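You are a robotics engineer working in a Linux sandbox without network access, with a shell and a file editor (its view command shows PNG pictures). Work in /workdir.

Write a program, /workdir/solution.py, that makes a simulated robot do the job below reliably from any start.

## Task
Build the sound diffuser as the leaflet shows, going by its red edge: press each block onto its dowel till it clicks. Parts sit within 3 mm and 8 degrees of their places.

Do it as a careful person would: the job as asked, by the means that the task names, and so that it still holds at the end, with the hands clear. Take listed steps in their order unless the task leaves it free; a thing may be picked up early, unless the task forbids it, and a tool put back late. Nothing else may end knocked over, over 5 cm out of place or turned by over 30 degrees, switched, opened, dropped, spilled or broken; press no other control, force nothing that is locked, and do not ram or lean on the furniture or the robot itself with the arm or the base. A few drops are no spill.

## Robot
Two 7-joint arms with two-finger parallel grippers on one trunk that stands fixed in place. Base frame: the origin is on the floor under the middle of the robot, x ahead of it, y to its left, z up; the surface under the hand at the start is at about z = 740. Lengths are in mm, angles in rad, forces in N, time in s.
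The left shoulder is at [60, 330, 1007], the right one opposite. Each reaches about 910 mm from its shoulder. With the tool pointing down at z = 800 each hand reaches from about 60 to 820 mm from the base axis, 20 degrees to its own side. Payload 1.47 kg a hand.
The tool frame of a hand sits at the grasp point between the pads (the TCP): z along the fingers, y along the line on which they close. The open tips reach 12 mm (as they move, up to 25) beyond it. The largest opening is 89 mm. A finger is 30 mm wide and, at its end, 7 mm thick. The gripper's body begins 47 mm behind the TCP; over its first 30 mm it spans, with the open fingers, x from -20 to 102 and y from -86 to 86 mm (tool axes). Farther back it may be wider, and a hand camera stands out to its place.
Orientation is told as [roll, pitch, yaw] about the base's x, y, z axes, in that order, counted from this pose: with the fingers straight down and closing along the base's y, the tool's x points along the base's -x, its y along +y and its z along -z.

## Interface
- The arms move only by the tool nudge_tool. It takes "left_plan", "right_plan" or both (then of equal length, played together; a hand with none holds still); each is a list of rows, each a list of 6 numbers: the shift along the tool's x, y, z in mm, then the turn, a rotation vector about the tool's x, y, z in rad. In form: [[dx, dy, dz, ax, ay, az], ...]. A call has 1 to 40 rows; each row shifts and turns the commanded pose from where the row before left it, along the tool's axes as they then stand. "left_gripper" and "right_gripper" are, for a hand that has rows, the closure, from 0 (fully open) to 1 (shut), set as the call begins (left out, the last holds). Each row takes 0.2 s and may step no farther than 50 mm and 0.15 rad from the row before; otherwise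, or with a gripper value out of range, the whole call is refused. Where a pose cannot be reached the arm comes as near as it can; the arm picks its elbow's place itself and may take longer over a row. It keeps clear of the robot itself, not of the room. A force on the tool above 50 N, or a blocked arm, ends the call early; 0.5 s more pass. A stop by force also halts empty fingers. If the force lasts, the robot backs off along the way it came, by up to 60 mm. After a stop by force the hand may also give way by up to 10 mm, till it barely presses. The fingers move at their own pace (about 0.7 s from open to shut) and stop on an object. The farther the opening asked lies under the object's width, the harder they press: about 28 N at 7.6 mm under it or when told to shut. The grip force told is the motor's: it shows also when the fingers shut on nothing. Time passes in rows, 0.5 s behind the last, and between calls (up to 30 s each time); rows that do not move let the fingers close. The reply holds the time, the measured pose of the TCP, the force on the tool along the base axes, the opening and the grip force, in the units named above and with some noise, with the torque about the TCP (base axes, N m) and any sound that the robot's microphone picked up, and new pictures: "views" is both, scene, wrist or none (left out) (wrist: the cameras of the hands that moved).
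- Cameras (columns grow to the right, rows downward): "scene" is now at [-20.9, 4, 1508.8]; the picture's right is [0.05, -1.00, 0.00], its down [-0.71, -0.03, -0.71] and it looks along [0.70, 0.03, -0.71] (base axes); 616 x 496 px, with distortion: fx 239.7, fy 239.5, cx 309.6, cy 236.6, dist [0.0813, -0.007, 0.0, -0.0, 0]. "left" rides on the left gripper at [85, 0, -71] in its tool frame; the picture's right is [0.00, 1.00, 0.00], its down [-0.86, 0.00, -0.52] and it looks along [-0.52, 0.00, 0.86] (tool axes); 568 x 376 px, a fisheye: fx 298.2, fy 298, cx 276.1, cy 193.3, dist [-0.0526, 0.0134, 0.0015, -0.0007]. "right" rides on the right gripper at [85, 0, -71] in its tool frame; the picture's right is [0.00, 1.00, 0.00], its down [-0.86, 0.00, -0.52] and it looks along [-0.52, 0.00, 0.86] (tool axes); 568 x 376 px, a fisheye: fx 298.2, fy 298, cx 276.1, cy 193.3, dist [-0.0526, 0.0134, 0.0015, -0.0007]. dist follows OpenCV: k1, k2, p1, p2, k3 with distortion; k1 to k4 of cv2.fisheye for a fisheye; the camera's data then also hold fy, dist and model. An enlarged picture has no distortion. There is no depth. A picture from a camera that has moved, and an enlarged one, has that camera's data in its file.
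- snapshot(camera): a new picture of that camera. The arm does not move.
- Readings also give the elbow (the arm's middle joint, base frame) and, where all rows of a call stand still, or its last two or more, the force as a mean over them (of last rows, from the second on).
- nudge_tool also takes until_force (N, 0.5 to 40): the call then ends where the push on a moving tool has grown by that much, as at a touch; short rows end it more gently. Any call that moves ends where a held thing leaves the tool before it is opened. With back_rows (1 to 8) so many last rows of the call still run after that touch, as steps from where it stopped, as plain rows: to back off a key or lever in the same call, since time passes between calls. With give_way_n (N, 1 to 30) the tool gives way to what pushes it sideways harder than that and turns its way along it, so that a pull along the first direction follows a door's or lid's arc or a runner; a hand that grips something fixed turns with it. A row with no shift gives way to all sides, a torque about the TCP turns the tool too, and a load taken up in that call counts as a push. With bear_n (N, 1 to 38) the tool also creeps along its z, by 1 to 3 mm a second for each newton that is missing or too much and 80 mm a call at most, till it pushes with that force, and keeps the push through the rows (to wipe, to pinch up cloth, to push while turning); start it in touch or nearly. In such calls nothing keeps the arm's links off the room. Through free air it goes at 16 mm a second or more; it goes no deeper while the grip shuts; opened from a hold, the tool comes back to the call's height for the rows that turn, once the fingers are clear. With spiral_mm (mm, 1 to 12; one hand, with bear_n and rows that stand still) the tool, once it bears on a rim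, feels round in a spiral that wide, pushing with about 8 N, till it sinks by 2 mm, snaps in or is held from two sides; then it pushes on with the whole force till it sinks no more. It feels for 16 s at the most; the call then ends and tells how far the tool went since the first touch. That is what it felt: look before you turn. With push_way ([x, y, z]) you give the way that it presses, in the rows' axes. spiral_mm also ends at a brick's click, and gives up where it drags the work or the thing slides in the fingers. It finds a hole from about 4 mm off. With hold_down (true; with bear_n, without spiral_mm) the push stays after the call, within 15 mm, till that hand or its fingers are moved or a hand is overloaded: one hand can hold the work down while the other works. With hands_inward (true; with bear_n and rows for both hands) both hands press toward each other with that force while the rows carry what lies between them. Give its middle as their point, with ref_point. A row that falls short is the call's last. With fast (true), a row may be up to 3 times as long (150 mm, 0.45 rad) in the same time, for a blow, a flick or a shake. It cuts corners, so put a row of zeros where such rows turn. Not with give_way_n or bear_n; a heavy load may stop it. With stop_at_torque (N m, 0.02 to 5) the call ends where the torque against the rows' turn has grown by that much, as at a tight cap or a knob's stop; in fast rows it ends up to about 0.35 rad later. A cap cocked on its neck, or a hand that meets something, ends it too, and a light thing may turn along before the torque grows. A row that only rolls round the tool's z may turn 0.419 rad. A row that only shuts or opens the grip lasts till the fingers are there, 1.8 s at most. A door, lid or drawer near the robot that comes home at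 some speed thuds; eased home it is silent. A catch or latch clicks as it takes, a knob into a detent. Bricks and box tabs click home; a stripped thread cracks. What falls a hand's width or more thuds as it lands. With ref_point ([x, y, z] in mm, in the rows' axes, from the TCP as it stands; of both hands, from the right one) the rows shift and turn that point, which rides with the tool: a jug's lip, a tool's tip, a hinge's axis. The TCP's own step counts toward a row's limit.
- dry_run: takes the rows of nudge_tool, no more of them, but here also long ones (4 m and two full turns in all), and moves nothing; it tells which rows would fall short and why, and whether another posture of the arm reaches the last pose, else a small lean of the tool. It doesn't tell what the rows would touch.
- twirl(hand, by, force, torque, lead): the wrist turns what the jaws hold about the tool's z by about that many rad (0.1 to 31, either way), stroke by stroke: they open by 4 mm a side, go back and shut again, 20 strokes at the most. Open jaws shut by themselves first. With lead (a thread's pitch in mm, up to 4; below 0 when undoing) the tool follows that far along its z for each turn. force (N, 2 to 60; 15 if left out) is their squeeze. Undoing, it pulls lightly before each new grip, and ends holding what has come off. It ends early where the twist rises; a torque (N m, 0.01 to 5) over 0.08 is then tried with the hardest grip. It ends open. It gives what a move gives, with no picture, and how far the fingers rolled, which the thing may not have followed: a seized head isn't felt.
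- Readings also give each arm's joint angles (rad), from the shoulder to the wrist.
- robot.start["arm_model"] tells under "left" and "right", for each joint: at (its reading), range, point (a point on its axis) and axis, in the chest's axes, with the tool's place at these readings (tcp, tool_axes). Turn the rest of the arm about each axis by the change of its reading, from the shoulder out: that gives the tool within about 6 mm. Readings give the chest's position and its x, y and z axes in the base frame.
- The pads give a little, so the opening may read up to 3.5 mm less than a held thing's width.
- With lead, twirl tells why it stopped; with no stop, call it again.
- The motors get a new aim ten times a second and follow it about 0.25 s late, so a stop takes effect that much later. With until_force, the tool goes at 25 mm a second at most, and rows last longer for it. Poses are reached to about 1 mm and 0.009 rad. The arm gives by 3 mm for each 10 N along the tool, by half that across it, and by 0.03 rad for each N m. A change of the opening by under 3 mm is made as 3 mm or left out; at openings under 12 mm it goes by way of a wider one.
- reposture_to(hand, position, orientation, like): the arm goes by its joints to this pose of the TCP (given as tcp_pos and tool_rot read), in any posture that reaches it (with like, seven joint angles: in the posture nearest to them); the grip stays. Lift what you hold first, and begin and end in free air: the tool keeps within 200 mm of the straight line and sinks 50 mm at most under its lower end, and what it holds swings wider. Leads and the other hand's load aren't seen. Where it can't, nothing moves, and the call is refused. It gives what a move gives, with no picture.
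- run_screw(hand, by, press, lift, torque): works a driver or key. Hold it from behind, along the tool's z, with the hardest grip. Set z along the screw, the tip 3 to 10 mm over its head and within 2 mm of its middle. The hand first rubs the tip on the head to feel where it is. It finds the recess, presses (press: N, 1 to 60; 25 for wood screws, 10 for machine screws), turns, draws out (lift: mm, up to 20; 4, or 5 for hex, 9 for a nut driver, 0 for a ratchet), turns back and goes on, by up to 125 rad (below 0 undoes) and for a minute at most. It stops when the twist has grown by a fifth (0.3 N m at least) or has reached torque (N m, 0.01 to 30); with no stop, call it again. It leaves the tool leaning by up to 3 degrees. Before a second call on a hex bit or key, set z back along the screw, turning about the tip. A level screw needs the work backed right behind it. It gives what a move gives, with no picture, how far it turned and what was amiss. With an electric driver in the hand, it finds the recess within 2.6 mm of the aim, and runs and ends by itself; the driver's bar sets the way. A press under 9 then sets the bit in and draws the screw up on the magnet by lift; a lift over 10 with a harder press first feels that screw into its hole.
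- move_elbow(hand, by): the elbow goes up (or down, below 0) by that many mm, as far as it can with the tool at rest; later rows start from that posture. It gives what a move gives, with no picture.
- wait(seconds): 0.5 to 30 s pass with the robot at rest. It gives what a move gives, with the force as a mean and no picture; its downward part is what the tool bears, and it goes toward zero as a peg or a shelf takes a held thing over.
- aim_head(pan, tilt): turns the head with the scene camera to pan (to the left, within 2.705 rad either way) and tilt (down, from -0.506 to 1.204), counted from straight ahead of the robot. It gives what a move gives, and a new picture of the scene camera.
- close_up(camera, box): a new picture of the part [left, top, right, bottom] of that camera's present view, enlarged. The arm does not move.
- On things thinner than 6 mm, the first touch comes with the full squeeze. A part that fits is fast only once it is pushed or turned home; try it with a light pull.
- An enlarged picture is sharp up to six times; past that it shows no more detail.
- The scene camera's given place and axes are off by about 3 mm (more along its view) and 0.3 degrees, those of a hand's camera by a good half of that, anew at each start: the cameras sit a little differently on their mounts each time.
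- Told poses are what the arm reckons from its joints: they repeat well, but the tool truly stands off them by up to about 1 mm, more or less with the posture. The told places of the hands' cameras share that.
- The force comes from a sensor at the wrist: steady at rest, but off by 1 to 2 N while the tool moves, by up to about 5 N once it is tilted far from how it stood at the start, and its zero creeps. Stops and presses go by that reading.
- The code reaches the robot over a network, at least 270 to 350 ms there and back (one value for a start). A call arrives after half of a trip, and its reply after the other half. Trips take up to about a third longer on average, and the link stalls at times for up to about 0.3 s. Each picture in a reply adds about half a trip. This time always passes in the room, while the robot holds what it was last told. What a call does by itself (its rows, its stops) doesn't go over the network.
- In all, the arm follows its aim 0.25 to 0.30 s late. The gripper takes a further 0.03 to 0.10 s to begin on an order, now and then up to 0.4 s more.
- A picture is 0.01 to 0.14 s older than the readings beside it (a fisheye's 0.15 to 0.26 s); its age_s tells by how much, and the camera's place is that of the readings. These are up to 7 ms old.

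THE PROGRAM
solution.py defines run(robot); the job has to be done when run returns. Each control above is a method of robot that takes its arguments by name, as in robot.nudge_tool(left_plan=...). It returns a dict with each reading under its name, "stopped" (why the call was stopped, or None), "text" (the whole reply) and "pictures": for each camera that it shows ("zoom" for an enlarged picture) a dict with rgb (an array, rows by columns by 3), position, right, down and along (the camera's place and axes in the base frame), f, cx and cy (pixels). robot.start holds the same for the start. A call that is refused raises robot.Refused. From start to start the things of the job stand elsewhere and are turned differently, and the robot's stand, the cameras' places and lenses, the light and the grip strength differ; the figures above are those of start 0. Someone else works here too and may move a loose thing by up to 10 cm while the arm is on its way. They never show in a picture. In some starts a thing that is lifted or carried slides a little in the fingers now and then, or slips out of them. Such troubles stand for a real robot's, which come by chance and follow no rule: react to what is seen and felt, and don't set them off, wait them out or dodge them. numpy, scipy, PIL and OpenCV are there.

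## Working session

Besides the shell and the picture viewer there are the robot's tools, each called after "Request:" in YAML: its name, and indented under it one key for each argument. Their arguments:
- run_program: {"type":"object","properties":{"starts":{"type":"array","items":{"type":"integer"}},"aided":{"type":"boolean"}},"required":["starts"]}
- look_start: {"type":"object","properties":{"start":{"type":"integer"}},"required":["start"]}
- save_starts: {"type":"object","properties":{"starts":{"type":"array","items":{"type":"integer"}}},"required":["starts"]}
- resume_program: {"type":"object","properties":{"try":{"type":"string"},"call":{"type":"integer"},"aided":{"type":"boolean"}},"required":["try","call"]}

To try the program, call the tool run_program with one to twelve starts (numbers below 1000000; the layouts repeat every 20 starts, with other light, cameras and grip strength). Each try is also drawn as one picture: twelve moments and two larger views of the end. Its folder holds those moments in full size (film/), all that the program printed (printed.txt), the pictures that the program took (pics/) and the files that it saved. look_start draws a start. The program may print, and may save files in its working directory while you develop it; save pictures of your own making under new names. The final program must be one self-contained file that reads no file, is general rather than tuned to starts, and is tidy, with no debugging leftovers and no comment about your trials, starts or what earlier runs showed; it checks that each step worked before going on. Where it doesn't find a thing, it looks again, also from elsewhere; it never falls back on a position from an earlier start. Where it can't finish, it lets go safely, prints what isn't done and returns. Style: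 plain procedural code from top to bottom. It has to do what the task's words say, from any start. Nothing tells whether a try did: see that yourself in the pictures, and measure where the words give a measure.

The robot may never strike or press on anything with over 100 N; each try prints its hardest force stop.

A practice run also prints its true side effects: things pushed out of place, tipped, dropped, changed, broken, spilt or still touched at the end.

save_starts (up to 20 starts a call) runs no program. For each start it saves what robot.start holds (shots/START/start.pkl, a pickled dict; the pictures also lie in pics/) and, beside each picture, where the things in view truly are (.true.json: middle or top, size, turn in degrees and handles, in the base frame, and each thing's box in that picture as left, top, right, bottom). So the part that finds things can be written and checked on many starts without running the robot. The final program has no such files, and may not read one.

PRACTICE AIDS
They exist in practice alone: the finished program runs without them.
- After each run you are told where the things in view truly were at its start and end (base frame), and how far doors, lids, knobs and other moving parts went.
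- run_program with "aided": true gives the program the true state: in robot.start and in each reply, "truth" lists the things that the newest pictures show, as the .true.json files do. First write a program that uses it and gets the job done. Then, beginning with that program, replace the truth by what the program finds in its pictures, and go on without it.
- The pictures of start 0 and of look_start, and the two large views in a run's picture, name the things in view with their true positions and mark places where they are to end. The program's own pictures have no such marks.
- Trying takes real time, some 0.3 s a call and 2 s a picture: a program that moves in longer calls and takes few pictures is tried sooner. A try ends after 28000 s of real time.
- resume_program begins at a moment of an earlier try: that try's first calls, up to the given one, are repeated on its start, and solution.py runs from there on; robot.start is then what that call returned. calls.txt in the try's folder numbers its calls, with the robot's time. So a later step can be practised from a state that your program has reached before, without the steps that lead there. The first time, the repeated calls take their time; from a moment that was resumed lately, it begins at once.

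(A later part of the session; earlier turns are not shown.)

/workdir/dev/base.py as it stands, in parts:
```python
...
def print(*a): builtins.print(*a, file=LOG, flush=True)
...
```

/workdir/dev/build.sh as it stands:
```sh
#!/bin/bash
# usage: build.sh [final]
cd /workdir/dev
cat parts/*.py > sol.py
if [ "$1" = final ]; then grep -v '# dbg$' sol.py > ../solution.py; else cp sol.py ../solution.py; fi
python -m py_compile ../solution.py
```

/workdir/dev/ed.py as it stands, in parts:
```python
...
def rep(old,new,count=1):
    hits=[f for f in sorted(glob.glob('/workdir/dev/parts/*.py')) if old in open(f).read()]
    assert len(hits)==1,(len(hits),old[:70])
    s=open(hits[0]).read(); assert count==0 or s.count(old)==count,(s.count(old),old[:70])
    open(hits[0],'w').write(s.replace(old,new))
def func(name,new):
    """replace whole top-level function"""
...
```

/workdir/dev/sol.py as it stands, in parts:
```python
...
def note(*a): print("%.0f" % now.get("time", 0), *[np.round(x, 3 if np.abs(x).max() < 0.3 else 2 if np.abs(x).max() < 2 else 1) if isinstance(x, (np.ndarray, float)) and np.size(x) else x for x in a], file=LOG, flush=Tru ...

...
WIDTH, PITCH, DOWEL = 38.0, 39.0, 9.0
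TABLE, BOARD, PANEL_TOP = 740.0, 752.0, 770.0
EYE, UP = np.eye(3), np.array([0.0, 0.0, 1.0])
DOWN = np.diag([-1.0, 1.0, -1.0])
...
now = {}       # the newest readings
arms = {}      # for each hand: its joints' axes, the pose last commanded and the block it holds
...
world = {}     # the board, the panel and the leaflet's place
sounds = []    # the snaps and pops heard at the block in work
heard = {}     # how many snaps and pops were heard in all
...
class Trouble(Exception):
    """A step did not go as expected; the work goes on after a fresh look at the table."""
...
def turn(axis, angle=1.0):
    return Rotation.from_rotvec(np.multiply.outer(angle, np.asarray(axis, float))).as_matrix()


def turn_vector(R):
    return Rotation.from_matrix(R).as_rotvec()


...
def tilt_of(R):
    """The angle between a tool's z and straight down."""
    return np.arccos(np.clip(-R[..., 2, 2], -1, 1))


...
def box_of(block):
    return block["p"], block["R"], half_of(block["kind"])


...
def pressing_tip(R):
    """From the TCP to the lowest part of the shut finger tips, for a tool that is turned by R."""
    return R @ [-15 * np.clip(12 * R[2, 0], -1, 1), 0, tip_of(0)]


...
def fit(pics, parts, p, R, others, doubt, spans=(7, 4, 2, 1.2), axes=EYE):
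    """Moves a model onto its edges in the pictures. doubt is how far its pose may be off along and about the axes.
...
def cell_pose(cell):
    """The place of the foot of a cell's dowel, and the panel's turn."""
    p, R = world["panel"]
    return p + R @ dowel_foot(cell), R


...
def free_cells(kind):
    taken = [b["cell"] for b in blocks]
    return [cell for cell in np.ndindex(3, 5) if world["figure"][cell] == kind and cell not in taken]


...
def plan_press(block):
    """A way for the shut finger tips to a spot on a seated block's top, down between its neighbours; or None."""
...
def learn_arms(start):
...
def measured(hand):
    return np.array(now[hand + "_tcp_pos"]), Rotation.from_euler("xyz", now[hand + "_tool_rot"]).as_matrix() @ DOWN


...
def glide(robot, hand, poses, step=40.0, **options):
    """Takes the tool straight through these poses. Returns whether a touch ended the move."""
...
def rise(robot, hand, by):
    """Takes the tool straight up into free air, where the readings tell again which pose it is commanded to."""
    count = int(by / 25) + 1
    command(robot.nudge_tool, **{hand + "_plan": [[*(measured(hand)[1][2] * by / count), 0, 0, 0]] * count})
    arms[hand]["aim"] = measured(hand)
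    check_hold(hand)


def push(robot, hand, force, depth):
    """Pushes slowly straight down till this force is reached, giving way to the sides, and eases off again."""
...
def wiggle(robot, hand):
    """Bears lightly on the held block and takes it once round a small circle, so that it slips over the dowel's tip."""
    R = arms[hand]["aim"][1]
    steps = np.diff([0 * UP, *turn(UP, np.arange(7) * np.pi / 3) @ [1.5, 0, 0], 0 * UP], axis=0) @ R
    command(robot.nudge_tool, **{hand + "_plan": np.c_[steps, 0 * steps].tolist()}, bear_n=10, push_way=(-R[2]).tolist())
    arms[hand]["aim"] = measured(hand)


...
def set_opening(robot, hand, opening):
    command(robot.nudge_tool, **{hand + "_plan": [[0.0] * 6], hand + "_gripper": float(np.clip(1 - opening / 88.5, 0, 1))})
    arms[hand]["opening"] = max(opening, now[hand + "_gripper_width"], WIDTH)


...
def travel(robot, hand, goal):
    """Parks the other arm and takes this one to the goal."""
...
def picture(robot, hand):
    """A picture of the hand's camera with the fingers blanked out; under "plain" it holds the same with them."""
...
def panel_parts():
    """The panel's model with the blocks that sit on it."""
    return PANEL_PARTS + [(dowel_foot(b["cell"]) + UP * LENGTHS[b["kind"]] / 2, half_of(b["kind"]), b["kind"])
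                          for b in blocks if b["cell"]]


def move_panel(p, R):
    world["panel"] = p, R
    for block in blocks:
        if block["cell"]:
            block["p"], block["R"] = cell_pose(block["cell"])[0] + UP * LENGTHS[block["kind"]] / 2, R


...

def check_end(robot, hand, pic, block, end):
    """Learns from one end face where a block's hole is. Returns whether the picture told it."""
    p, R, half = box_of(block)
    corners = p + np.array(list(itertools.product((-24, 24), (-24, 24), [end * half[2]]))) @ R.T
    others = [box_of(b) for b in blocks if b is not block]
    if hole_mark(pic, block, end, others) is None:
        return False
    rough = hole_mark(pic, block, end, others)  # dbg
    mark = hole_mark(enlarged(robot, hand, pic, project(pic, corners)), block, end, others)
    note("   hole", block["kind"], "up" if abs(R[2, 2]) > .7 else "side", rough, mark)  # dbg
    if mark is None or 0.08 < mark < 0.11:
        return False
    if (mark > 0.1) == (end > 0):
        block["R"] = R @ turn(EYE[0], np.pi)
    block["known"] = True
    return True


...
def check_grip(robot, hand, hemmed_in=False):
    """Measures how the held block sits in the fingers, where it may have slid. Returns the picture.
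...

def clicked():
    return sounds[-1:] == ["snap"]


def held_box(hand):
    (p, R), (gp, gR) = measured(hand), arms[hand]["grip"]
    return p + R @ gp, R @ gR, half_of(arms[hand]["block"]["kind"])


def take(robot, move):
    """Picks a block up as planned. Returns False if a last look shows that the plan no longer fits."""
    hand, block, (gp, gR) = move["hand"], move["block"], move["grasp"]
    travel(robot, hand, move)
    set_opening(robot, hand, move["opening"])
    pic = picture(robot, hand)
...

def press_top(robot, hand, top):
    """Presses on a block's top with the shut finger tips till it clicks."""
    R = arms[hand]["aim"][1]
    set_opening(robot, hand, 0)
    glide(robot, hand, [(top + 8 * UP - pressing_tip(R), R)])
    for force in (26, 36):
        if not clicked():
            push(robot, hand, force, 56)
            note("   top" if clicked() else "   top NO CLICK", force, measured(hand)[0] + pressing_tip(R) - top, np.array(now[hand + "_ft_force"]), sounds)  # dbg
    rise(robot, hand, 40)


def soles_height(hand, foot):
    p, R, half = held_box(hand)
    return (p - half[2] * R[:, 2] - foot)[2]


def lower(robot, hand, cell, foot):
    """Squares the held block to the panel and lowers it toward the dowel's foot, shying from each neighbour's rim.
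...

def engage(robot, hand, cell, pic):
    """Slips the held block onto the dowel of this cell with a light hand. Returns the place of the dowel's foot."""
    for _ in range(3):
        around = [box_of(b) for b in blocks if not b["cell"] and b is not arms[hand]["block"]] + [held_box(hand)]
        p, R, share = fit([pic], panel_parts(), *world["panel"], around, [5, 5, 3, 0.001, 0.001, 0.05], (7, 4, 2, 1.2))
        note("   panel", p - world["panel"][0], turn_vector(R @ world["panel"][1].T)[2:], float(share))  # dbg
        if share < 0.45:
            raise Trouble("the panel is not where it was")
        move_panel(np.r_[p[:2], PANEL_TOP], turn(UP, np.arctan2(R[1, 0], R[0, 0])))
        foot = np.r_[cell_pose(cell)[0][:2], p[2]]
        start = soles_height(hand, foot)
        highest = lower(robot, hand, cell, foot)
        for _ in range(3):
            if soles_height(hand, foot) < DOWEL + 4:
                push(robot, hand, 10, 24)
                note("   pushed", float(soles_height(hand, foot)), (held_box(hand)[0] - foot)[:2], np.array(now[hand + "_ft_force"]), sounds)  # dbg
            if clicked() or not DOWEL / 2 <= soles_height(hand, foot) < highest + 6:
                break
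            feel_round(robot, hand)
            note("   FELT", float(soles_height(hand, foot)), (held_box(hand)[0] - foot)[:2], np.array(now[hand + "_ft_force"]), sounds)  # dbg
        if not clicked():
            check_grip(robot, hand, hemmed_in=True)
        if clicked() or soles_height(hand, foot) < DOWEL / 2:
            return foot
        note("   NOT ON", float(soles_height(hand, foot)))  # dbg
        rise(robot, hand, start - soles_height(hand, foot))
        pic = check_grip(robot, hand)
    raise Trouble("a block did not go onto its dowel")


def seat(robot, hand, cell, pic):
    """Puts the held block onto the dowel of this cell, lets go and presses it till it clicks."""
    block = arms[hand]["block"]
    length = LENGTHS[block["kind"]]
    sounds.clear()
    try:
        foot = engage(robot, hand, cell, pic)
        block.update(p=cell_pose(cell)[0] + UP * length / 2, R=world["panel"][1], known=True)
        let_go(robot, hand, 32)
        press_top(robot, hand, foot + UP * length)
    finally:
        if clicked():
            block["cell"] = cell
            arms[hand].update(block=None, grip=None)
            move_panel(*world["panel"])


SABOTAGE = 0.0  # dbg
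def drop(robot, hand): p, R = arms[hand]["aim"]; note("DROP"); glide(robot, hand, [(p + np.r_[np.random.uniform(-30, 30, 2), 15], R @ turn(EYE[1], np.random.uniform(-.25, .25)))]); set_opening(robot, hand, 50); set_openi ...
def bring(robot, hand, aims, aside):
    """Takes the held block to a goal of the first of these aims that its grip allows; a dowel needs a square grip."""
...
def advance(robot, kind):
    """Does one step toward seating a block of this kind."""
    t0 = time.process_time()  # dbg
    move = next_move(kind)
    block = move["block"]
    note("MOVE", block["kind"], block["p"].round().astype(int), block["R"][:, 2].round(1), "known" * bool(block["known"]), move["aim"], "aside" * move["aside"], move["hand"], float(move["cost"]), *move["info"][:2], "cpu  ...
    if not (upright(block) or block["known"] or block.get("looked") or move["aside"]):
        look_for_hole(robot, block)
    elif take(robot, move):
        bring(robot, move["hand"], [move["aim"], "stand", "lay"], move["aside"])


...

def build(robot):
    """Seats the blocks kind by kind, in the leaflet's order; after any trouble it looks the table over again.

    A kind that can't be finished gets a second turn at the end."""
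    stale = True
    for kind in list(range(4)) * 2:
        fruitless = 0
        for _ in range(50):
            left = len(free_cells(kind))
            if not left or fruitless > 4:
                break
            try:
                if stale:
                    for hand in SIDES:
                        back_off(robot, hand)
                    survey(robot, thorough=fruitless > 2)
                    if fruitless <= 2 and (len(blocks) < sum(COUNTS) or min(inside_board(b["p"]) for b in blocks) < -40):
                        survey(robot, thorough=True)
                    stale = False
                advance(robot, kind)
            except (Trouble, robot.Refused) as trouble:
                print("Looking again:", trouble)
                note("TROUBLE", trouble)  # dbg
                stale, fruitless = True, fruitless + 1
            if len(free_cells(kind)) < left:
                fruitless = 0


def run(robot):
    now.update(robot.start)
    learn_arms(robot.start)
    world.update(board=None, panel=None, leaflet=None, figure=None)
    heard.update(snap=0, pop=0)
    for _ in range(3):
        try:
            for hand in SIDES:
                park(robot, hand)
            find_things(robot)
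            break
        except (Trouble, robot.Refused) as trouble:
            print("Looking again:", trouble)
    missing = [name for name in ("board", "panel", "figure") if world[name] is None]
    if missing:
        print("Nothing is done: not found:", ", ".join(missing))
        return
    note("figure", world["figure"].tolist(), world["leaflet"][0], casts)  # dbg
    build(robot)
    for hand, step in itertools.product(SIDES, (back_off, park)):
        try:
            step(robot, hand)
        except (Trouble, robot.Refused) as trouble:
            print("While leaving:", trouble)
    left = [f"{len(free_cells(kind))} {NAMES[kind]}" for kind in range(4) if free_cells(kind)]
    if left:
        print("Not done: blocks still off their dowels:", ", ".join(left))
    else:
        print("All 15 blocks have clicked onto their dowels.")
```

```bash
cd /workdir/dev; cat > e4.py <<'E'
from ed import *
rep('''def check_end(robot, hand, pic, block, end):''','''def refresh_panel(pic, others):
    """Corrects the panel's pose by a picture from close by. Returns the height of its top in that picture."""
    p, R, share = fit([pic], panel_parts(), *world["panel"], others, [5, 5, 3, 0.001, 0.001, 0.05], (7, 4, 2, 1.2))
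    note("   panel", p - world["panel"][0], turn_vector(R @ world["panel"][1].T)[2:], float(share))  # dbg
    if share < 0.45:
        raise Trouble("the panel is not where it was")
    move_panel(np.r_[p[:2], PANEL_TOP], turn(UP, np.arctan2(R[1, 0], R[0, 0])))
    return p[2]


def check_end(robot, hand, pic, block, end):''')
func('clicked','''
def clicked():
    return sounds[-1:] == ["snap"]


def popped():
    """How many of the seated blocks have come loose again, by the snaps and pops heard."""
    return max(sum(bool(b["cell"]) for b in blocks) - heard["snap"] + heard["pop"], 0)


def suspects():
    """While a block is loose on its dowel: the seated blocks that have not been pressed since the last pop."""
    return [b for b in blocks if b["cell"] and b["pops"] < heard["pop"] and popped()]
''')
rep('''def press_top(robot, hand, top):''','''def press_top(robot, hand, top, forces):''')
rep('''    for force in (26, 36):
''','''    for force in forces:
''')
func('engage','''
def engage(robot, hand, cell, pic):
    """Slips the held block onto the dowel of this cell with a light hand. Returns the place of the dowel's foot.

    Down at the dowel a wide search comes last, as it may lever a neighbour loose."""
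    for low_search in (wiggle, wiggle, feel_round):
        around = [box_of(b) for b in blocks if not b["cell"] and b is not arms[hand]["block"]] + [held_box(hand)]
        level = refresh_panel(pic, around)
        foot = np.r_[cell_pose(cell)[0][:2], level]
        start = soles_height(hand, foot)
        highest = lower(robot, hand, cell, foot)
        for _ in range(3):
            search = feel_round
            if soles_height(hand, foot) < DOWEL + 4:
                search = low_search
                push(robot, hand, 10, 24)
                note("   pushed", float(soles_height(hand, foot)), (held_box(hand)[0] - foot)[:2], np.array(now[hand + "_ft_force"]), sounds)  # dbg
            if "snap" in sounds or not DOWEL / 2 <= soles_height(hand, foot) < highest + 6:
                break
            search(robot, hand)
            note("   FELT" if search is feel_round else "   WIGGLED", float(soles_height(hand, foot)), (held_box(hand)[0] - foot)[:2], np.array(now[hand + "_ft_force"]), sounds)  # dbg
        if "snap" not in sounds:
            check_grip(robot, hand, hemmed_in=True)
        if "snap" in sounds or soles_height(hand, foot) < DOWEL / 2:
            return foot
        note("   NOT ON", float(soles_height(hand, foot)))  # dbg
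        rise(robot, hand, start - soles_height(hand, foot))
        pic = check_grip(robot, hand)
    raise Trouble("a block did not go onto its dowel")
''')
rep('''        press_top(robot, hand, foot + UP * length)
    finally:
        if clicked():
            block["cell"] = cell
            arms[hand].update(block=None, grip=None)
            move_panel(*world["panel"])
''','''        if FAKE and not sounds and cell in FAKE: note("LEFT UNCLICKED", cell); sounds.append("snap"); heard["snap"] += 1; DUE.append(FAKE[cell])  # dbg
        press_top(robot, hand, foot + UP * length, (26, 36))
    finally:
        if "snap" in sounds:
            block.update(cell=cell, pops=heard["pop"] if clicked() else -1)
            arms[hand].update(block=None, grip=None)
            move_panel(*world["panel"])
            for _ in range(DUE.count(sum(bool(b["cell"]) for b in blocks))): note("FAKE POP"); heard["pop"] += 1  # dbg


def press_again(robot, block):
    """Presses once more on a seated block, if the finger tips get at it."""
    block["pops"], planned, plan = heard["pop"], block["p"], plan_press(block)
    note("AGAIN", block["cell"], plan and (plan["hand"], round(float(np.degrees(tilt_of(plan["tool"])))), (plan["spot"] - planned)[:2].round()))  # dbg
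    if plan:
        hand, R = plan["hand"], plan["tool"]
        travel(robot, hand, plan)
        set_opening(robot, hand, 0)
        refresh_panel(picture(robot, hand), [box_of(b) for b in blocks if not b["cell"]])
        above, spot = (plan[place] + block["p"] - planned for place in ("above", "spot"))
        sounds.clear()
        if not glide(robot, hand, [(above, R), (spot + 10 * UP - pressing_tip(R), R)], until_force=8):
            press_top(robot, hand, spot, (26,))
        glide(robot, hand, [(above, R)])
''')
rep('''SABOTAGE = 0.0  # dbg
''','''SABOTAGE = 0.0  # dbg
FAKE, DUE, FAKING = {}, [], True  # dbg
''')
rep('''    """Does one step toward seating a block of this kind."""
''','''    """Does one step toward seating a block of this kind; a block that was heard to come loose is seen to first."""
    if suspects():
        return press_again(robot, suspects()[0])
''')
rep('''        for _ in range(50):
            left = len(free_cells(kind))
            if not left or fruitless > 4:
''','''        for _ in range(65):
            left = len(free_cells(kind))
            if not (left or suspects()) or fruitless > 4:
''')
rep('''    build(robot)
''','''    if FAKING: FAKE.update([{(0, 2): 15}, {(1, 1): 6, (2, 2): 15}, {(1, 3): 11, (0, 2): 13}][int(abs(now["time"]) * 10) % 3]); note("faking", FAKE)  # dbg
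    build(robot)
''')
rep('''    if left:
        print("Not done: blocks still off their dowels:", ", ".join(left))
    else:
''','''    if left:
        print("Not done: blocks still off their dowels:", ", ".join(left))
    if popped():
        print("Not done: blocks that came loose on their dowels and did not click again:", popped())
    if not (left or popped()):
''')
E
python e4.py && ./build.sh && python lint.py; cat lg.sh
python - <<'E'
import sol,numpy as np
from sol import *
R=turn(UP,.3)@DOWN@turn(EYE[1],.3)
steps = np.diff([0 * UP, *turn(UP, np.arange(7) * np.pi / 3) @ [1.5, 0, 0], 0 * UP], axis=0) @ R
print(np.cumsum(steps@R.T,0).round(2), np.c_[steps,0*steps].shape)
E
```

```text
unused top ['run']
1651 lines; over 130: [16, 603, 846, 913, 915, 1003, 1059, 1177, 1184, 1279, 1285, 1370, 1394, 1413, 1417, 1437, 1450, 1465, 1567, 1637]
['pickle', 'dbg', 'open(', 'dbg', 'dbg', 'note(', 'dbg', 'dbg', 'dbg', 'imwrite', 'dbg', 'dbg', 'dbg', 'dbg', 'note(', 'dbg', 'note(', 'dbg', 'note(', 'dbg', 'note(', 'dbg', 'note(', 'dbg', 'pickle', 'open(', 'dbg', 'dbg', 'note(', 'dbg', 'note(', 'dbg', 'note(', 'dbg', 'dbg', 'note(', 'dbg', 'pickle', 'open(', 'dbg', 'note(', 'dbg', 'note(', 'dbg', 'note(', 'dbg', 'note(', 'dbg', 'note(', 'dbg', 'note(', 'dbg', 'note(', 'dbg', 'note(', 'dbg', 'note(', 'dbg', 'note(', 'dbg', 'note(', 'dbg', 'SABOT', 'dbg', 'dbg', 'note(', 'dbg', 'SABOT', 'dbg', 'note(', 'dbg', 'dbg', 'note(', 'dbg', 'note(', 'dbg', 'note(', 'dbg', 'note(', 'dbg']
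#!/bin/bash
# summary of a run: lg.sh 012
for d in /workdir/runs/$1_start*; do echo "== $(basename $d) end $(tail -1 $d/log.txt | cut -d' ' -f1) moves $(grep -c MOVE $d/log.txt) | $(tail -1 $d/printed.txt | cut -c1-80)"; grep -E "TROUBLE|FELT|NO CLICK|NOT ON|RAN OUT|ODD|reply:|refused" $d/log.txt | cut -c1-${W:-130} | head -${N:-8}; done
[[ 1.5   0.    0.  ]
 [ 0.75  1.3  -0.  ]
 [-0.75  1.3  -0.  ]
 [-1.5   0.   -0.  ]
 [-0.75 -1.3   0.  ]
 [ 0.75 -1.3   0.  ]
 [ 1.5  -0.    0.  ]
 [ 0.   -0.    0.  ]] (8, 6)
```

```bash
cd /workdir/dev; cat sol.py > ../solution.py; cat >> ../solution.py <<'E'


def run(robot):
    now.update(robot.start); learn_arms(robot.start); heard.update(snap=0, pop=0)
    p, R = arms["right"]["aim"]
    glide(robot, "right", [(p, R @ turn(EYE[1], 0.4))])
    a, t = measured("right")[0], now["time"]
    wiggle(robot, "right")
    print(measured("right")[0] - a, now["time"] - t, now["stopped"], now["text"][-300:])
E
```

```text
(no output)
```

Request:
run_program:
  starts: [0]

```text
start 0: the program ran to its end; ended at 4 s after 2 calls; force stops 0; side effects: none; picture: runs/038_start0/film.png
truly, at the start (base frame, mm): diffuser backing panel middle [616.0, -50.0, 765.0], turned -90.0 degrees; tall diffuser block middle [815.0, 156.0, 771.0], turned -71.0 degrees; tall diffuser block middle [796.0, -227.0, 771.0], turned 73.0 degrees; tall diffuser block middle [759.0, 182.0, 804.0], turned -90.0 degrees; tall diffuser block middle [790.0, -301.0, 771.0], turned -81.0 degrees; high diffuser block middle [705.0, 111.0, 771.0], turned 31.0 degrees; high diffuser block middle [729.0, -214.0, 771.0], turned -94.0 degrees; high diffuser block middle [731.0, 241.0, 771.0], turned -70.0 degrees; high diffuser block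 middle [674.0, -308.0, 771.0], turned 109.0 degrees; low diffuser block middle [651.0, -379.0, 771.0], turned 176.0 degrees; low diffuser block middle [739.0, 319.0, 771.0], turned 70.0 degrees; low diffuser block middle [575.0, 117.0, 771.0], turned 36.0 degrees; low diffuser block middle [610.0, -224.0, 771.0], turned -148.0 degrees; short diffuser block middle [592.0, 224.0, 767.0], turned 80.0 degrees; short diffuser block middle [575.0, -285.0, 767.0], turned 170.0 degrees; short diffuser block middle [626.0, 286.0, 767.0], turned -178.0 degrees
truly, at the end (base frame, mm): diffuser backing panel middle [616.0, -50.0, 765.0], turned -90.0 degrees; tall diffuser block middle [815.0, 156.0, 771.0], turned -71.0 degrees; tall diffuser block middle [796.0, -227.0, 771.0], turned 73.0 degrees; tall diffuser block middle [759.0, 182.0, 804.0], turned -90.0 degrees; tall diffuser block middle [790.0, -301.0, 771.0], turned -81.0 degrees; high diffuser block middle [705.0, 111.0, 771.0], turned 31.0 degrees; high diffuser block middle [729.0, -214.0, 771.0], turned -94.0 degrees; high diffuser block middle [731.0, 241.0, 771.0], turned -70.0 degrees; high diffuser block middle [674.0, -308.0, 771.0], turned 109.0 degrees; low diffuser block middle [651.0, -379.0, 771.0], turned 176.0 degrees; low diffuser block middle [739.0, 319.0, 771.0], turned 70.0 degrees; low diffuser block middle [575.0, 117.0, 771.0], turned 36.0 degrees; low diffuser block middle [610.0, -224.0, 771.0], turned -148.0 degrees; short diffuser block middle [592.0, 224.0, 767.0], turned 80.0 degrees; short diffuser block middle [575.0, -285.0, 767.0], turned 170.0 degrees; short diffuser block middle [626.0, 286.0, 767.0], turned -178.0 degrees
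[  0.   -0.1 -30.5] 2.5 None ht_joint angles: [1.96, -0.613, -1.443, 1.773, -0.38, 1.808, -2.515]
right_elbow: [170.0, -461.0, 1251.0]
right joints allow a turn about the tool's z of: [5.934, -1.396]
chest position: [0.1, 0.1, 1007.0]
chest axes: [[1.0, 0.0, 0.0], [0.0, 1.0, 0.0], [0.0, 0.0, 1.0]]
head pan, tilt: [0.049, 0.787]
```

```bash
cd /workdir/dev; ./build.sh; grep -c FAKING ../solution.py
```

```text
2
```

Request:
run_program:
  starts: [135,36,69,76,126,62,84,87]

```text
start 135: the program ran to its end; ended at 1664 s after 896 calls; force stops 0; side effects: none; picture: runs/039_start135/film.png
truly, at the start (base frame, mm): diffuser backing panel middle [613.0, -67.0, 765.0], turned -92.0 degrees; tall diffuser block middle [759.0, 110.0, 804.0], turned -90.0 degrees; tall diffuser block middle [754.0, -153.0, 771.0], turned -148.0 degrees; tall diffuser block middle [797.0, 215.0, 771.0], turned -70.0 degrees; tall diffuser block middle [759.0, -282.0, 804.0], turned -90.0 degrees; high diffuser block middle [684.0, 110.0, 792.0], turned -90.0 degrees; high diffuser block middle [684.0, -210.0, 792.0], turned -90.0 degrees; high diffuser block middle [699.0, 186.0, 771.0], turned -144.0 degrees; high diffuser block middle [684.0, -282.0, 792.0], turned -90.0 degrees; low diffuser block middle [737.0, -371.0, 771.0], turned -31.0 degrees; low diffuser block middle [686.0, 294.0, 771.0], turned -136.0 degrees; low diffuser block middle [624.0, 116.0, 771.0], turned 178.0 degrees; low diffuser block middle [564.0, -226.0, 771.0], turned -96.0 degrees; short diffuser block middle [621.0, 174.0, 767.0], turned 111.0 degrees; short diffuser block middle [596.0, -291.0, 767.0], turned 50.0 degrees; short diffuser block middle [557.0, 272.0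, 767.0], turned 10.0 degrees
truly, at the end (base frame, mm): diffuser backing panel middle [615.0, -65.0, 765.0], turned -92.0 degrees; tall diffuser block middle [624.0, -65.0, 823.0], turned -92.0 degrees; tall diffuser block middle [660.0, -145.0, 823.0], turned -92.0 degrees; tall diffuser block middle [584.0, -103.0, 823.0], turned 88.0 degrees; tall diffuser block middle [664.0, -28.0, 823.0], turned -92.0 degrees; high diffuser block middle [665.0, 11.0, 810.0], turned -2.0 degrees; high diffuser block middle [621.0, -143.0, 810.0], turned -92.0 degrees; high diffuser block middle [587.0, 14.0, 810.0], turned 88.0 degrees; high diffuser block middle [662.0, -106.0, 810.0], turned -92.0 degrees; low diffuser block middle [582.0, -142.0, 798.0], turned -90.0 degrees; low diffuser block middle [626.0, 13.0, 798.0], turned 88.0 degrees; low diffuser block middle [663.0, -67.0, 798.0], turned 178.0 degrees; low diffuser block middle [586.0, -25.0, 798.0], turned 178.0 degrees; short diffuser block middle [585.0, -64.0, 785.0], turned 178.0 degrees; short diffuser block middle [623.0, -104.0, 785.0], turned 88.0 degrees; short diffuser block middle [625.0, -27.0, 786.0], turned -2.0 degrees
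Looking again: a block slipped out of the fingers
Looking again: the left hand fell short: stopped in row 3 (left hand): the held thing left the tool; the commanded pose is now the measured one
Not done: blocks that came loose on their dowels and did not click again: 1

start 36: the program ran to its end; ended at 1639 s after 909 calls; force stops 0; side effects: none; picture: runs/039_start36/film.png
truly, at the start (base frame, mm): diffuser backing panel middle [604.0, 81.0, 765.0], turned -93.0 degrees; tall diffuser block middle [800.0, 215.0, 771.0], turned -6.0 degrees; tall diffuser block middle [771.0, -34.0, 771.0], turned 96.0 degrees; tall diffuser block middle [769.0, 328.0, 771.0], turned 155.0 degrees; tall diffuser block middle [744.0, -113.0, 771.0], turned -76.0 degrees; high diffuser block middle [679.0, 238.0, 792.0], turned -93.0 degrees; high diffuser block middle [664.0, -82.0, 792.0], turned -93.0 degrees; high diffuser block middle [667.0, 308.0, 771.0], turned -1.0 degrees; high diffuser block middle [674.0, -157.0, 771.0], turned -154.0 degrees; low diffuser block middle [639.0, -270.0, 771.0], turned -46.0 degrees; low diffuser block middle [655.0, 383.0, 771.0], turned 140.0 degrees; low diffuser block middle [589.0, 230.0, 771.0], turned -164.0 degrees; low diffuser block middle [593.0, -67.0, 771.0], turned -145.0 degrees; short diffuser block middle [607.0, 313.0, 767.0], turned -93.0 degrees; short diffuser block middle [578.0, -211.0, 767.0], turned -120.0 degrees; short diffuser block middle [593.0, 376.0, 767.0], turned 86.0 degrees
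truly, at the end (base frame, mm): diffuser backing panel middle [609.0, 79.0, 765.0], turned -93.0 degrees; tall diffuser block middle [658.0, 116.0, 823.0], turned 88.0 degrees; tall diffuser block middle [617.0, 79.0, 823.0], turned -2.0 degrees; tall diffuser block middle [653.0, -1.0, 823.0], turned 87.0 degrees; tall diffuser block middle [577.0, 42.0, 823.0], turned -92.0 degrees; high diffuser block middle [654.0, 38.0, 810.0], turned -92.0 degrees; high diffuser block middle [614.0, 1.0, 810.0], turned -92.0 degrees; high diffuser block middle [660.0, 155.0, 810.0], turned 87.0 degrees; high diffuser block middle [582.0, 159.0, 810.0], turned -2.0 degrees; low diffuser block middle [580.0, 120.0, 798.0], turned -92.0 degrees; low diffuser block middle [575.0, 3.0, 798.0], turned 86.0 degrees; low diffuser block middle [656.0, 77.0, 798.0], turned 88.0 degrees; low diffuser block middle [621.0, 157.0, 798.0], turned 88.0 degrees; short diffuser block middle [578.0, 81.0, 785.0], turned -93.0 degrees; short diffuser block middle [619.0, 118.0, 785.0], turned 88.0 degrees
All 15 blocks have clicked onto their dowels.

start 69: the program ran to its end; ended at 1888 s after 1026 calls; force stops 0; side effects: none; picture: runs/039_start69/film.png
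truly, at the start (base frame, mm): diffuser backing panel middle [647.0, -88.0, 765.0], turned -91.0 degrees; tall diffuser block middle [824.0, 116.0, 771.0], turned -43.0 degrees; tall diffuser block middle [777.0, -223.0, 771.0], turned 55.0 degrees; tall diffuser block middle [823.0, 184.0, 771.0], turned 82.0 degrees; tall diffuser block middle [786.0, -323.0, 804.0], turned -91.0 degrees; high diffuser block middle [724.0, 85.0, 771.0], turned -18.0 degrees; high diffuser block middle [712.0, -249.0, 792.0], turned -91.0 degrees; high diffuser block middle [718.0, 143.0, 792.0], turned -91.0 degrees; high diffuser block middle [711.0, -321.0, 792.0], turned -91.0 degrees; low diffuser block middle [759.0, -388.0, 771.0], turned -125.0 degrees; low diffuser block middle [732.0, 268.0, 771.0], turned 163.0 degrees; low diffuser block middle [626.0, 83.0, 771.0], turned -6.0 degrees; low diffuser block middle [637.0, -248.0, 779.0], turned -91.0 degrees; short diffuser block middle [650.0, 156.0, 767.0], turned -42.0 degrees; short diffuser block middle [636.0, -320.0, 767.0], turned -91.0 degrees; short diffuser block middle [587.0, 255.0, 767.0], turned -114.0 degrees
truly, at the end (base frame, mm): diffuser backing panel middle [655.0, -85.0, 765.0], turned -91.0 degrees; tall diffuser block middle [624.0, -124.0, 823.0], turned -90.0 degrees; tall diffuser block middle [664.0, -85.0, 823.0], turned -91.0 degrees; tall diffuser block middle [702.0, -164.0, 823.0], turned -1.0 degrees; tall diffuser block middle [703.0, -47.0, 823.0], turned -91.0 degrees; high diffuser block middle [663.0, -163.0, 810.0], turned -1.0 degrees; high diffuser block middle [704.0, -8.0, 810.0], turned -91.0 degrees; high diffuser block middle [626.0, -7.0, 810.0], turned -91.0 degrees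; high diffuser block middle [702.0, -125.0, 810.0], turned -91.0 degrees; low diffuser block middle [624.0, -163.0, 798.0], turned -91.0 degrees; low diffuser block middle [665.0, -7.0, 798.0], turned 88.0 degrees; low diffuser block middle [625.0, -46.0, 798.0], turned 89.0 degrees; short diffuser block middle [664.0, -46.0, 785.0], turned -1.0 degrees; short diffuser block middle [625.0, -85.0, 785.0], turned -91.0 degrees
Looking again: a low block is not where it was
Looking again: a block slipped out of the fingers
Looking again: the left hand fell short: stopped in row 3 (left hand): the held thing left the tool; the commanded pose is now the measured one
Looking again: a block slipped out of the fingers
Looking again: the right hand fell short: stopped in row 6 (right hand): the held thing left the tool; the commanded pose is now the measured one
Looking again: a block slipped out of the fingers
All 15 blocks have clicked onto their dowels.

start 76: the program ran to its end; ended at 1683 s after 903 calls; force stops 0; side effects: none; picture: runs/039_start76/film.png
truly, at the start (base frame, mm): diffuser backing panel middle [604.0, 81.0, 765.0], turned -93.0 degrees; tall diffuser block middle [800.0, 215.0, 771.0], turned -6.0 degrees; tall diffuser block middle [771.0, -34.0, 771.0], turned 96.0 degrees; tall diffuser block middle [769.0, 327.0, 771.0], turned 155.0 degrees; tall diffuser block middle [744.0, -114.0, 771.0], turned -76.0 degrees; high diffuser block middle [679.0, 238.0, 792.0], turned -93.0 degrees; high diffuser block middle [664.0, -82.0, 792.0], turned -93.0 degrees; high diffuser block middle [667.0, 307.0, 771.0], turned -1.0 degrees; high diffuser block middle [674.0, -157.0, 771.0], turned -154.0 degrees; low diffuser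 block middle [639.0, -271.0, 771.0], turned -46.0 degrees; low diffuser block middle [655.0, 383.0, 771.0], turned 140.0 degrees; low diffuser block middle [589.0, 230.0, 771.0], turned -164.0 degrees; low diffuser block middle [593.0, -67.0, 771.0], turned -145.0 degrees; short diffuser block middle [607.0, 313.0, 767.0], turned -93.0 degrees; short diffuser block middle [578.0, -211.0, 767.0], turned -120.0 degrees; short diffuser block middle [593.0, 376.0, 767.0], turned 86.0 degrees
truly, at the end (base frame, mm): diffuser backing panel middle [607.0, 79.0, 765.0], turned -92.0 degrees; tall diffuser block middle [657.0, 116.0, 823.0], turned 87.0 degrees; tall diffuser block middle [616.0, 79.0, 823.0], turned -93.0 degrees; tall diffuser block middle [652.0, -1.0, 823.0], turned 87.0 degrees; tall diffuser block middle [575.0, 42.0, 823.0], turned -93.0 degrees; high diffuser block middle [653.0, 38.0, 810.0], turned -92.0 degrees; high diffuser block middle [613.0, 1.0, 810.0], turned -93.0 degrees; high diffuser block middle [658.0, 155.0, 810.0], turned -2.0 degrees; high diffuser block middle [580.0, 159.0, 810.0], turned -3.0 degrees; low diffuser block middle [579.0, 120.0, 798.0], turned -92.0 degrees; low diffuser block middle [574.0, 3.0, 798.0], turned 87.0 degrees; low diffuser block middle [655.0, 77.0, 798.0], turned 88.0 degrees; low diffuser block middle [619.0, 157.0, 798.0], turned 88.0 degrees; short diffuser block middle [577.0, 81.0, 785.0], turned 88.0 degrees; short diffuser block middle [614.0, 40.0, 785.0], turned -93.0 degrees; short diffuser block middle [618.0, 118.0, 785.0], turned 88.0 degrees
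Looking again: a block slipped out of the fingers
All 15 blocks have clicked onto their dowels.

start 126: the program ran to its end; ended at 1375 s after 754 calls; force stops 0; side effects: none; picture: runs/039_start126/film.png
truly, at the start (base frame, mm): diffuser backing panel middle [596.0, 2.0, 765.0], turned -25.0 degrees; tall diffuser block middle [762.0, 167.0, 804.0], turned -90.0 degrees; tall diffuser block middle [792.0, -152.0, 771.0], turned -94.0 degrees; tall diffuser block middle [789.0, 275.0, 771.0], turned -92.0 degrees; tall diffuser block middle [759.0, -225.0, 804.0], turned -90.0 degrees; high diffuser block middle [655.0, 173.0, 771.0], turned 178.0 degrees; high diffuser block middle [674.0, -171.0, 771.0], turned -6.0 degrees; high diffuser block middle [688.0, 239.0, 792.0], turned -90.0 degrees; high diffuser block middle [684.0, -225.0, 792.0], turned -90.0 degrees; low diffuser block middle [624.0, -314.0, 771.0], turned 83.0 degrees; low diffuser block middle [718.0, 326.0, 771.0], turned -176.0 degrees; low diffuser block middle [566.0, 175.0, 771.0], turned -158.0 degrees; low diffuser block middle [609.0, -152.0, 779.0], turned -90.0 degrees; short diffuser block middle [577.0, 294.0, 767.0], turned 70.0 degrees; short diffuser block middle [581.0, -244.0, 767.0], turned 16.0 degrees; short diffuser block middle [592.0, 368.0, 767.0], turned -78.0 degrees
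truly, at the end (base frame, mm): diffuser backing panel middle [600.0, 2.0, 765.0], turned -25.0 degrees; tall diffuser block middle [604.0, 10.0, 823.0], turned -115.0 degrees; tall diffuser block middle [585.0, 62.0, 823.0], turned 65.0 degrees; tall diffuser block middle [623.0, -42.0, 823.0], turned 65.0 degrees; tall diffuser block middle [691.0, 12.0, 823.0], turned -26.0 degrees; high diffuser block middle [517.0, 8.0, 810.0], turned -25.0 degrees; high diffuser block middle [550.0, 78.0, 810.0], turned -25.0 degrees; high diffuser block middle [656.0, 28.0, 810.0], turned -115.0 degrees; high diffuser block middle [675.0, -23.0, 810.0], turned -25.0 degrees; low diffuser block middle [552.0, -9.0, 798.0], turned -26.0 degrees; low diffuser block middle [533.0, 43.0, 798.0], turned 66.0 degrees; low diffuser block middle [658.0, -59.0, 798.0], turned -26.0 degrees; short diffuser block middle [587.0, -26.0, 785.0], turned 65.0 degrees; short diffuser block middle [569.0, 26.0, 785.0], turned 66.0 degrees
All 15 blocks have clicked onto their dowels.

start 62: the program ran to its end; ended at 1434 s after 801 calls; force stops 0; side effects: none; picture: runs/039_start62/film.png
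truly, at the start (base frame, mm): diffuser backing panel middle [616.0, -100.0, 765.0], turned -90.0 degrees; tall diffuser block middle [820.0, 18.0, 771.0], turned 11.0 degrees; tall diffuser block middle [790.0, -265.0, 771.0], turned 81.0 degrees; tall diffuser block middle [782.0, 112.0, 771.0], turned -92.0 degrees; tall diffuser block middle [779.0, -351.0, 771.0], turned -73.0 degrees; high diffuser block middle [703.0, 68.0, 771.0], turned -69.0 degrees; high diffuser block middle [703.0, -271.0, 771.0], turned -90.0 degrees; high diffuser block middle [684.0, 132.0, 792.0], turned -90.0 degrees; high diffuser block middle [684.0, -332.0, 792.0], turned -90.0 degrees; low diffuser block middle [678.0, -449.0, 771.0], turned 156.0 degrees; low diffuser block middle [684.0, 204.0, 779.0], turned -90.0 degrees; low diffuser block middle [609.0, 60.0, 779.0], turned -90.0 degrees; low diffuser block middle [609.0, -260.0, 779.0], turned -90.0 degrees; short diffuser block middle [589.0, 123.0, 767.0], turned 81.0 degrees; short diffuser block middle [597.0, -384.0, 767.0], turned -99.0 degrees; short diffuser block middle [631.0, 264.0, 767.0], turned -131.0 degrees
truly, at the end (base frame, mm): diffuser backing panel middle [621.0, -99.0, 765.0], turned -90.0 degrees; tall diffuser block middle [591.0, -138.0, 823.0], turned -90.0 degrees; tall diffuser block middle [669.0, -60.0, 823.0], turned -90.0 degrees; tall diffuser block middle [630.0, -99.0, 823.0], turned 90.0 degrees; tall diffuser block middle [669.0, -177.0, 823.0], turned -90.0 degrees; high diffuser block middle [630.0, -177.0, 810.0], turned 0.0 degrees; high diffuser block middle [669.0, -138.0, 810.0], turned -90.0 degrees; high diffuser block middle [591.0, -21.0, 810.0], turned -91.0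 degrees; high diffuser block middle [669.0, -21.0, 810.0], turned -90.0 degrees; low diffuser block middle [591.0, -177.0, 798.0], turned -90.0 degrees; low diffuser block middle [591.0, -60.0, 798.0], turned 0.0 degrees; low diffuser block middle [630.0, -21.0, 798.0], turned -90.0 degrees; low diffuser block middle [669.0, -99.0, 798.0], turned -90.0 degrees; short diffuser block middle [591.0, -99.0, 785.0], turned 90.0 degrees; short diffuser block middle [630.0, -60.0, 786.0], turned -90.0 degrees
Looking again: there is no place for the block as it sits in the fingers
Not done: blocks that came loose on their dowels and did not click again: 1

start 84: the program ran to its end; ended at 1400 s after 788 calls; force stops 0; side effects: none; picture: runs/039_start84/film.png
truly, at the start (base frame, mm): diffuser backing panel middle [616.0, -50.0, 765.0], turned -90.0 degrees; tall diffuser block middle [759.0, 110.0, 804.0], turned -90.0 degrees; tall diffuser block middle [759.0, -210.0, 804.0], turned -90.0 degrees; tall diffuser block middle [772.0, 197.0, 771.0], turned -72.0 degrees; tall diffuser block middle [791.0, -275.0, 771.0], turned -98.0 degrees; high diffuser block middle [682.0, 127.0, 771.0], turned -171.0 degrees; high diffuser block middle [734.0, -132.0, 771.0], turned -91.0 degrees; high diffuser block middle [684.0, 182.0, 792.0], turned -90.0 degrees; high diffuser block middle [684.0, -227.0, 771.0], turned -159.0 degrees; low diffuser block middle [742.0, -379.0, 771.0], turned 160.0 degrees; low diffuser block middle [677.0, 304.0, 771.0], turned 160.0 degrees; low diffuser block middle [572.0, 120.0, 771.0], turned 88.0 degrees; low diffuser block middle [609.0, -210.0, 779.0], turned -90.0 degrees; short diffuser block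 middle [563.0, 185.0, 767.0], turned 162.0 degrees; short diffuser block middle [603.0, -268.0, 767.0], turned 112.0 degrees; short diffuser block middle [533.0, 283.0, 767.0], turned -154.0 degrees
truly, at the end (base frame, mm): diffuser backing panel middle [620.0, -49.0, 765.0], turned -90.0 degrees; tall diffuser block middle [628.0, -49.0, 823.0], turned -90.0 degrees; tall diffuser block middle [667.0, -10.0, 823.0], turned -90.0 degrees; tall diffuser block middle [668.0, -127.0, 823.0], turned 0.0 degrees; tall diffuser block middle [590.0, -88.0, 823.0], turned -90.0 degrees; high diffuser block middle [589.0, 29.0, 810.0], turned 90.0 degrees; high diffuser block middle [629.0, -127.0, 810.0], turned -90.0 degrees; high diffuser block middle [667.0, 29.0, 810.0], turned -90.0 degrees; high diffuser block middle [668.0, -88.0, 810.0], turned 0.0 degrees; low diffuser block middle [628.0, 29.0, 798.0], turned 0.0 degrees; low diffuser block middle [590.0, -127.0, 798.0], turned 0.0 degrees; low diffuser block middle [589.0, -10.0, 798.0], turned 90.0 degrees; short diffuser block middle [589.0, -49.0, 785.0], turned 180.0 degrees; short diffuser block middle [628.0, -10.0, 785.0], turned 180.0 degrees
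All 15 blocks have clicked onto their dowels.

start 87: the program ran to its end; ended at 1574 s after 871 calls; force stops 0; side effects: none; picture: runs/039_start87/film.png
truly, at the start (base frame, mm): diffuser backing panel middle [618.0, 8.0, 765.0], turned -90.0 degrees; tall diffuser block middle [803.0, 162.0, 771.0], turned -19.0 degrees; tall diffuser block middle [786.0, -124.0, 771.0], turned -96.0 degrees; tall diffuser block middle [793.0, 252.0, 771.0], turned -74.0 degrees; tall diffuser block middle [761.0, -224.0, 804.0], turned -90.0 degrees; high diffuser block middle [685.0, 168.0, 792.0], turned -90.0 degrees; high diffuser block middle [685.0, -152.0, 792.0], turned -90.0 degrees; high diffuser block middle [687.0, 220.0, 771.0], turned 172.0 degrees; high diffuser block middle [674.0, -236.0, 771.0], turned 11.0 degrees; low diffuser block middle [667.0, -361.0, 771.0], turned -68.0 degrees; low diffuser block middle [638.0, 367.0, 771.0], turned 42.0 degrees; low diffuser block middle [583.0, 158.0, 771.0], turned -150.0 degrees; low diffuser block middle [614.0, -202.0, 771.0], turned 134.0 degrees; short diffuser block middle [606.0, 223.0, 767.0], turned -9.0 degrees; short diffuser block middle [603.0, -274.0, 767.0], turned -138.0 degrees; short diffuser block middle [572.0, 301.0, 767.0], turned -18.0 degrees
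truly, at the end (base frame, mm): diffuser backing panel middle [624.0, 9.0, 765.0], turned -90.0 degrees; tall diffuser block middle [671.0, -69.0, 823.0], turned 0.0 degrees; tall diffuser block middle [593.0, -30.0, 823.0], turned -90.0 degrees; tall diffuser block middle [632.0, 9.0, 823.0], turned 90.0 degrees; tall diffuser block middle [671.0, 48.0, 823.0], turned -90.0 degrees; high diffuser block middle [671.0, 87.0, 810.0], turned -90.0 degrees; high diffuser block middle [671.0, -30.0, 810.0], turned -90.0 degrees; high diffuser block middle [632.0, -69.0, 810.0], turned 90.0 degrees; high diffuser block middle [593.0, 87.0, 810.0], turned -90.0 degrees; low diffuser block middle [593.0, 48.0, 798.0], turned 90.0 degrees; low diffuser block middle [593.0, -69.0, 798.0], turned -90.0 degrees; low diffuser block middle [632.0, 87.0, 798.0], turned -90.0 degrees; short diffuser block middle [593.0, 9.0, 785.0], turned 90.0 degrees; short diffuser block middle [632.0, 48.0, 785.0], turned 180.0 degrees
Looking again: the left hand fell short: stopped in row 3 (left hand): the held thing left the tool; the commanded pose is now the measured one
Looking again: the right hand fell short: stopped in row 3 (right hand): the held thing left the tool; the commanded pose is now the measured one
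Looking again: the block is not seen in the fingers
All 15 blocks have clicked onto their dowels.
```

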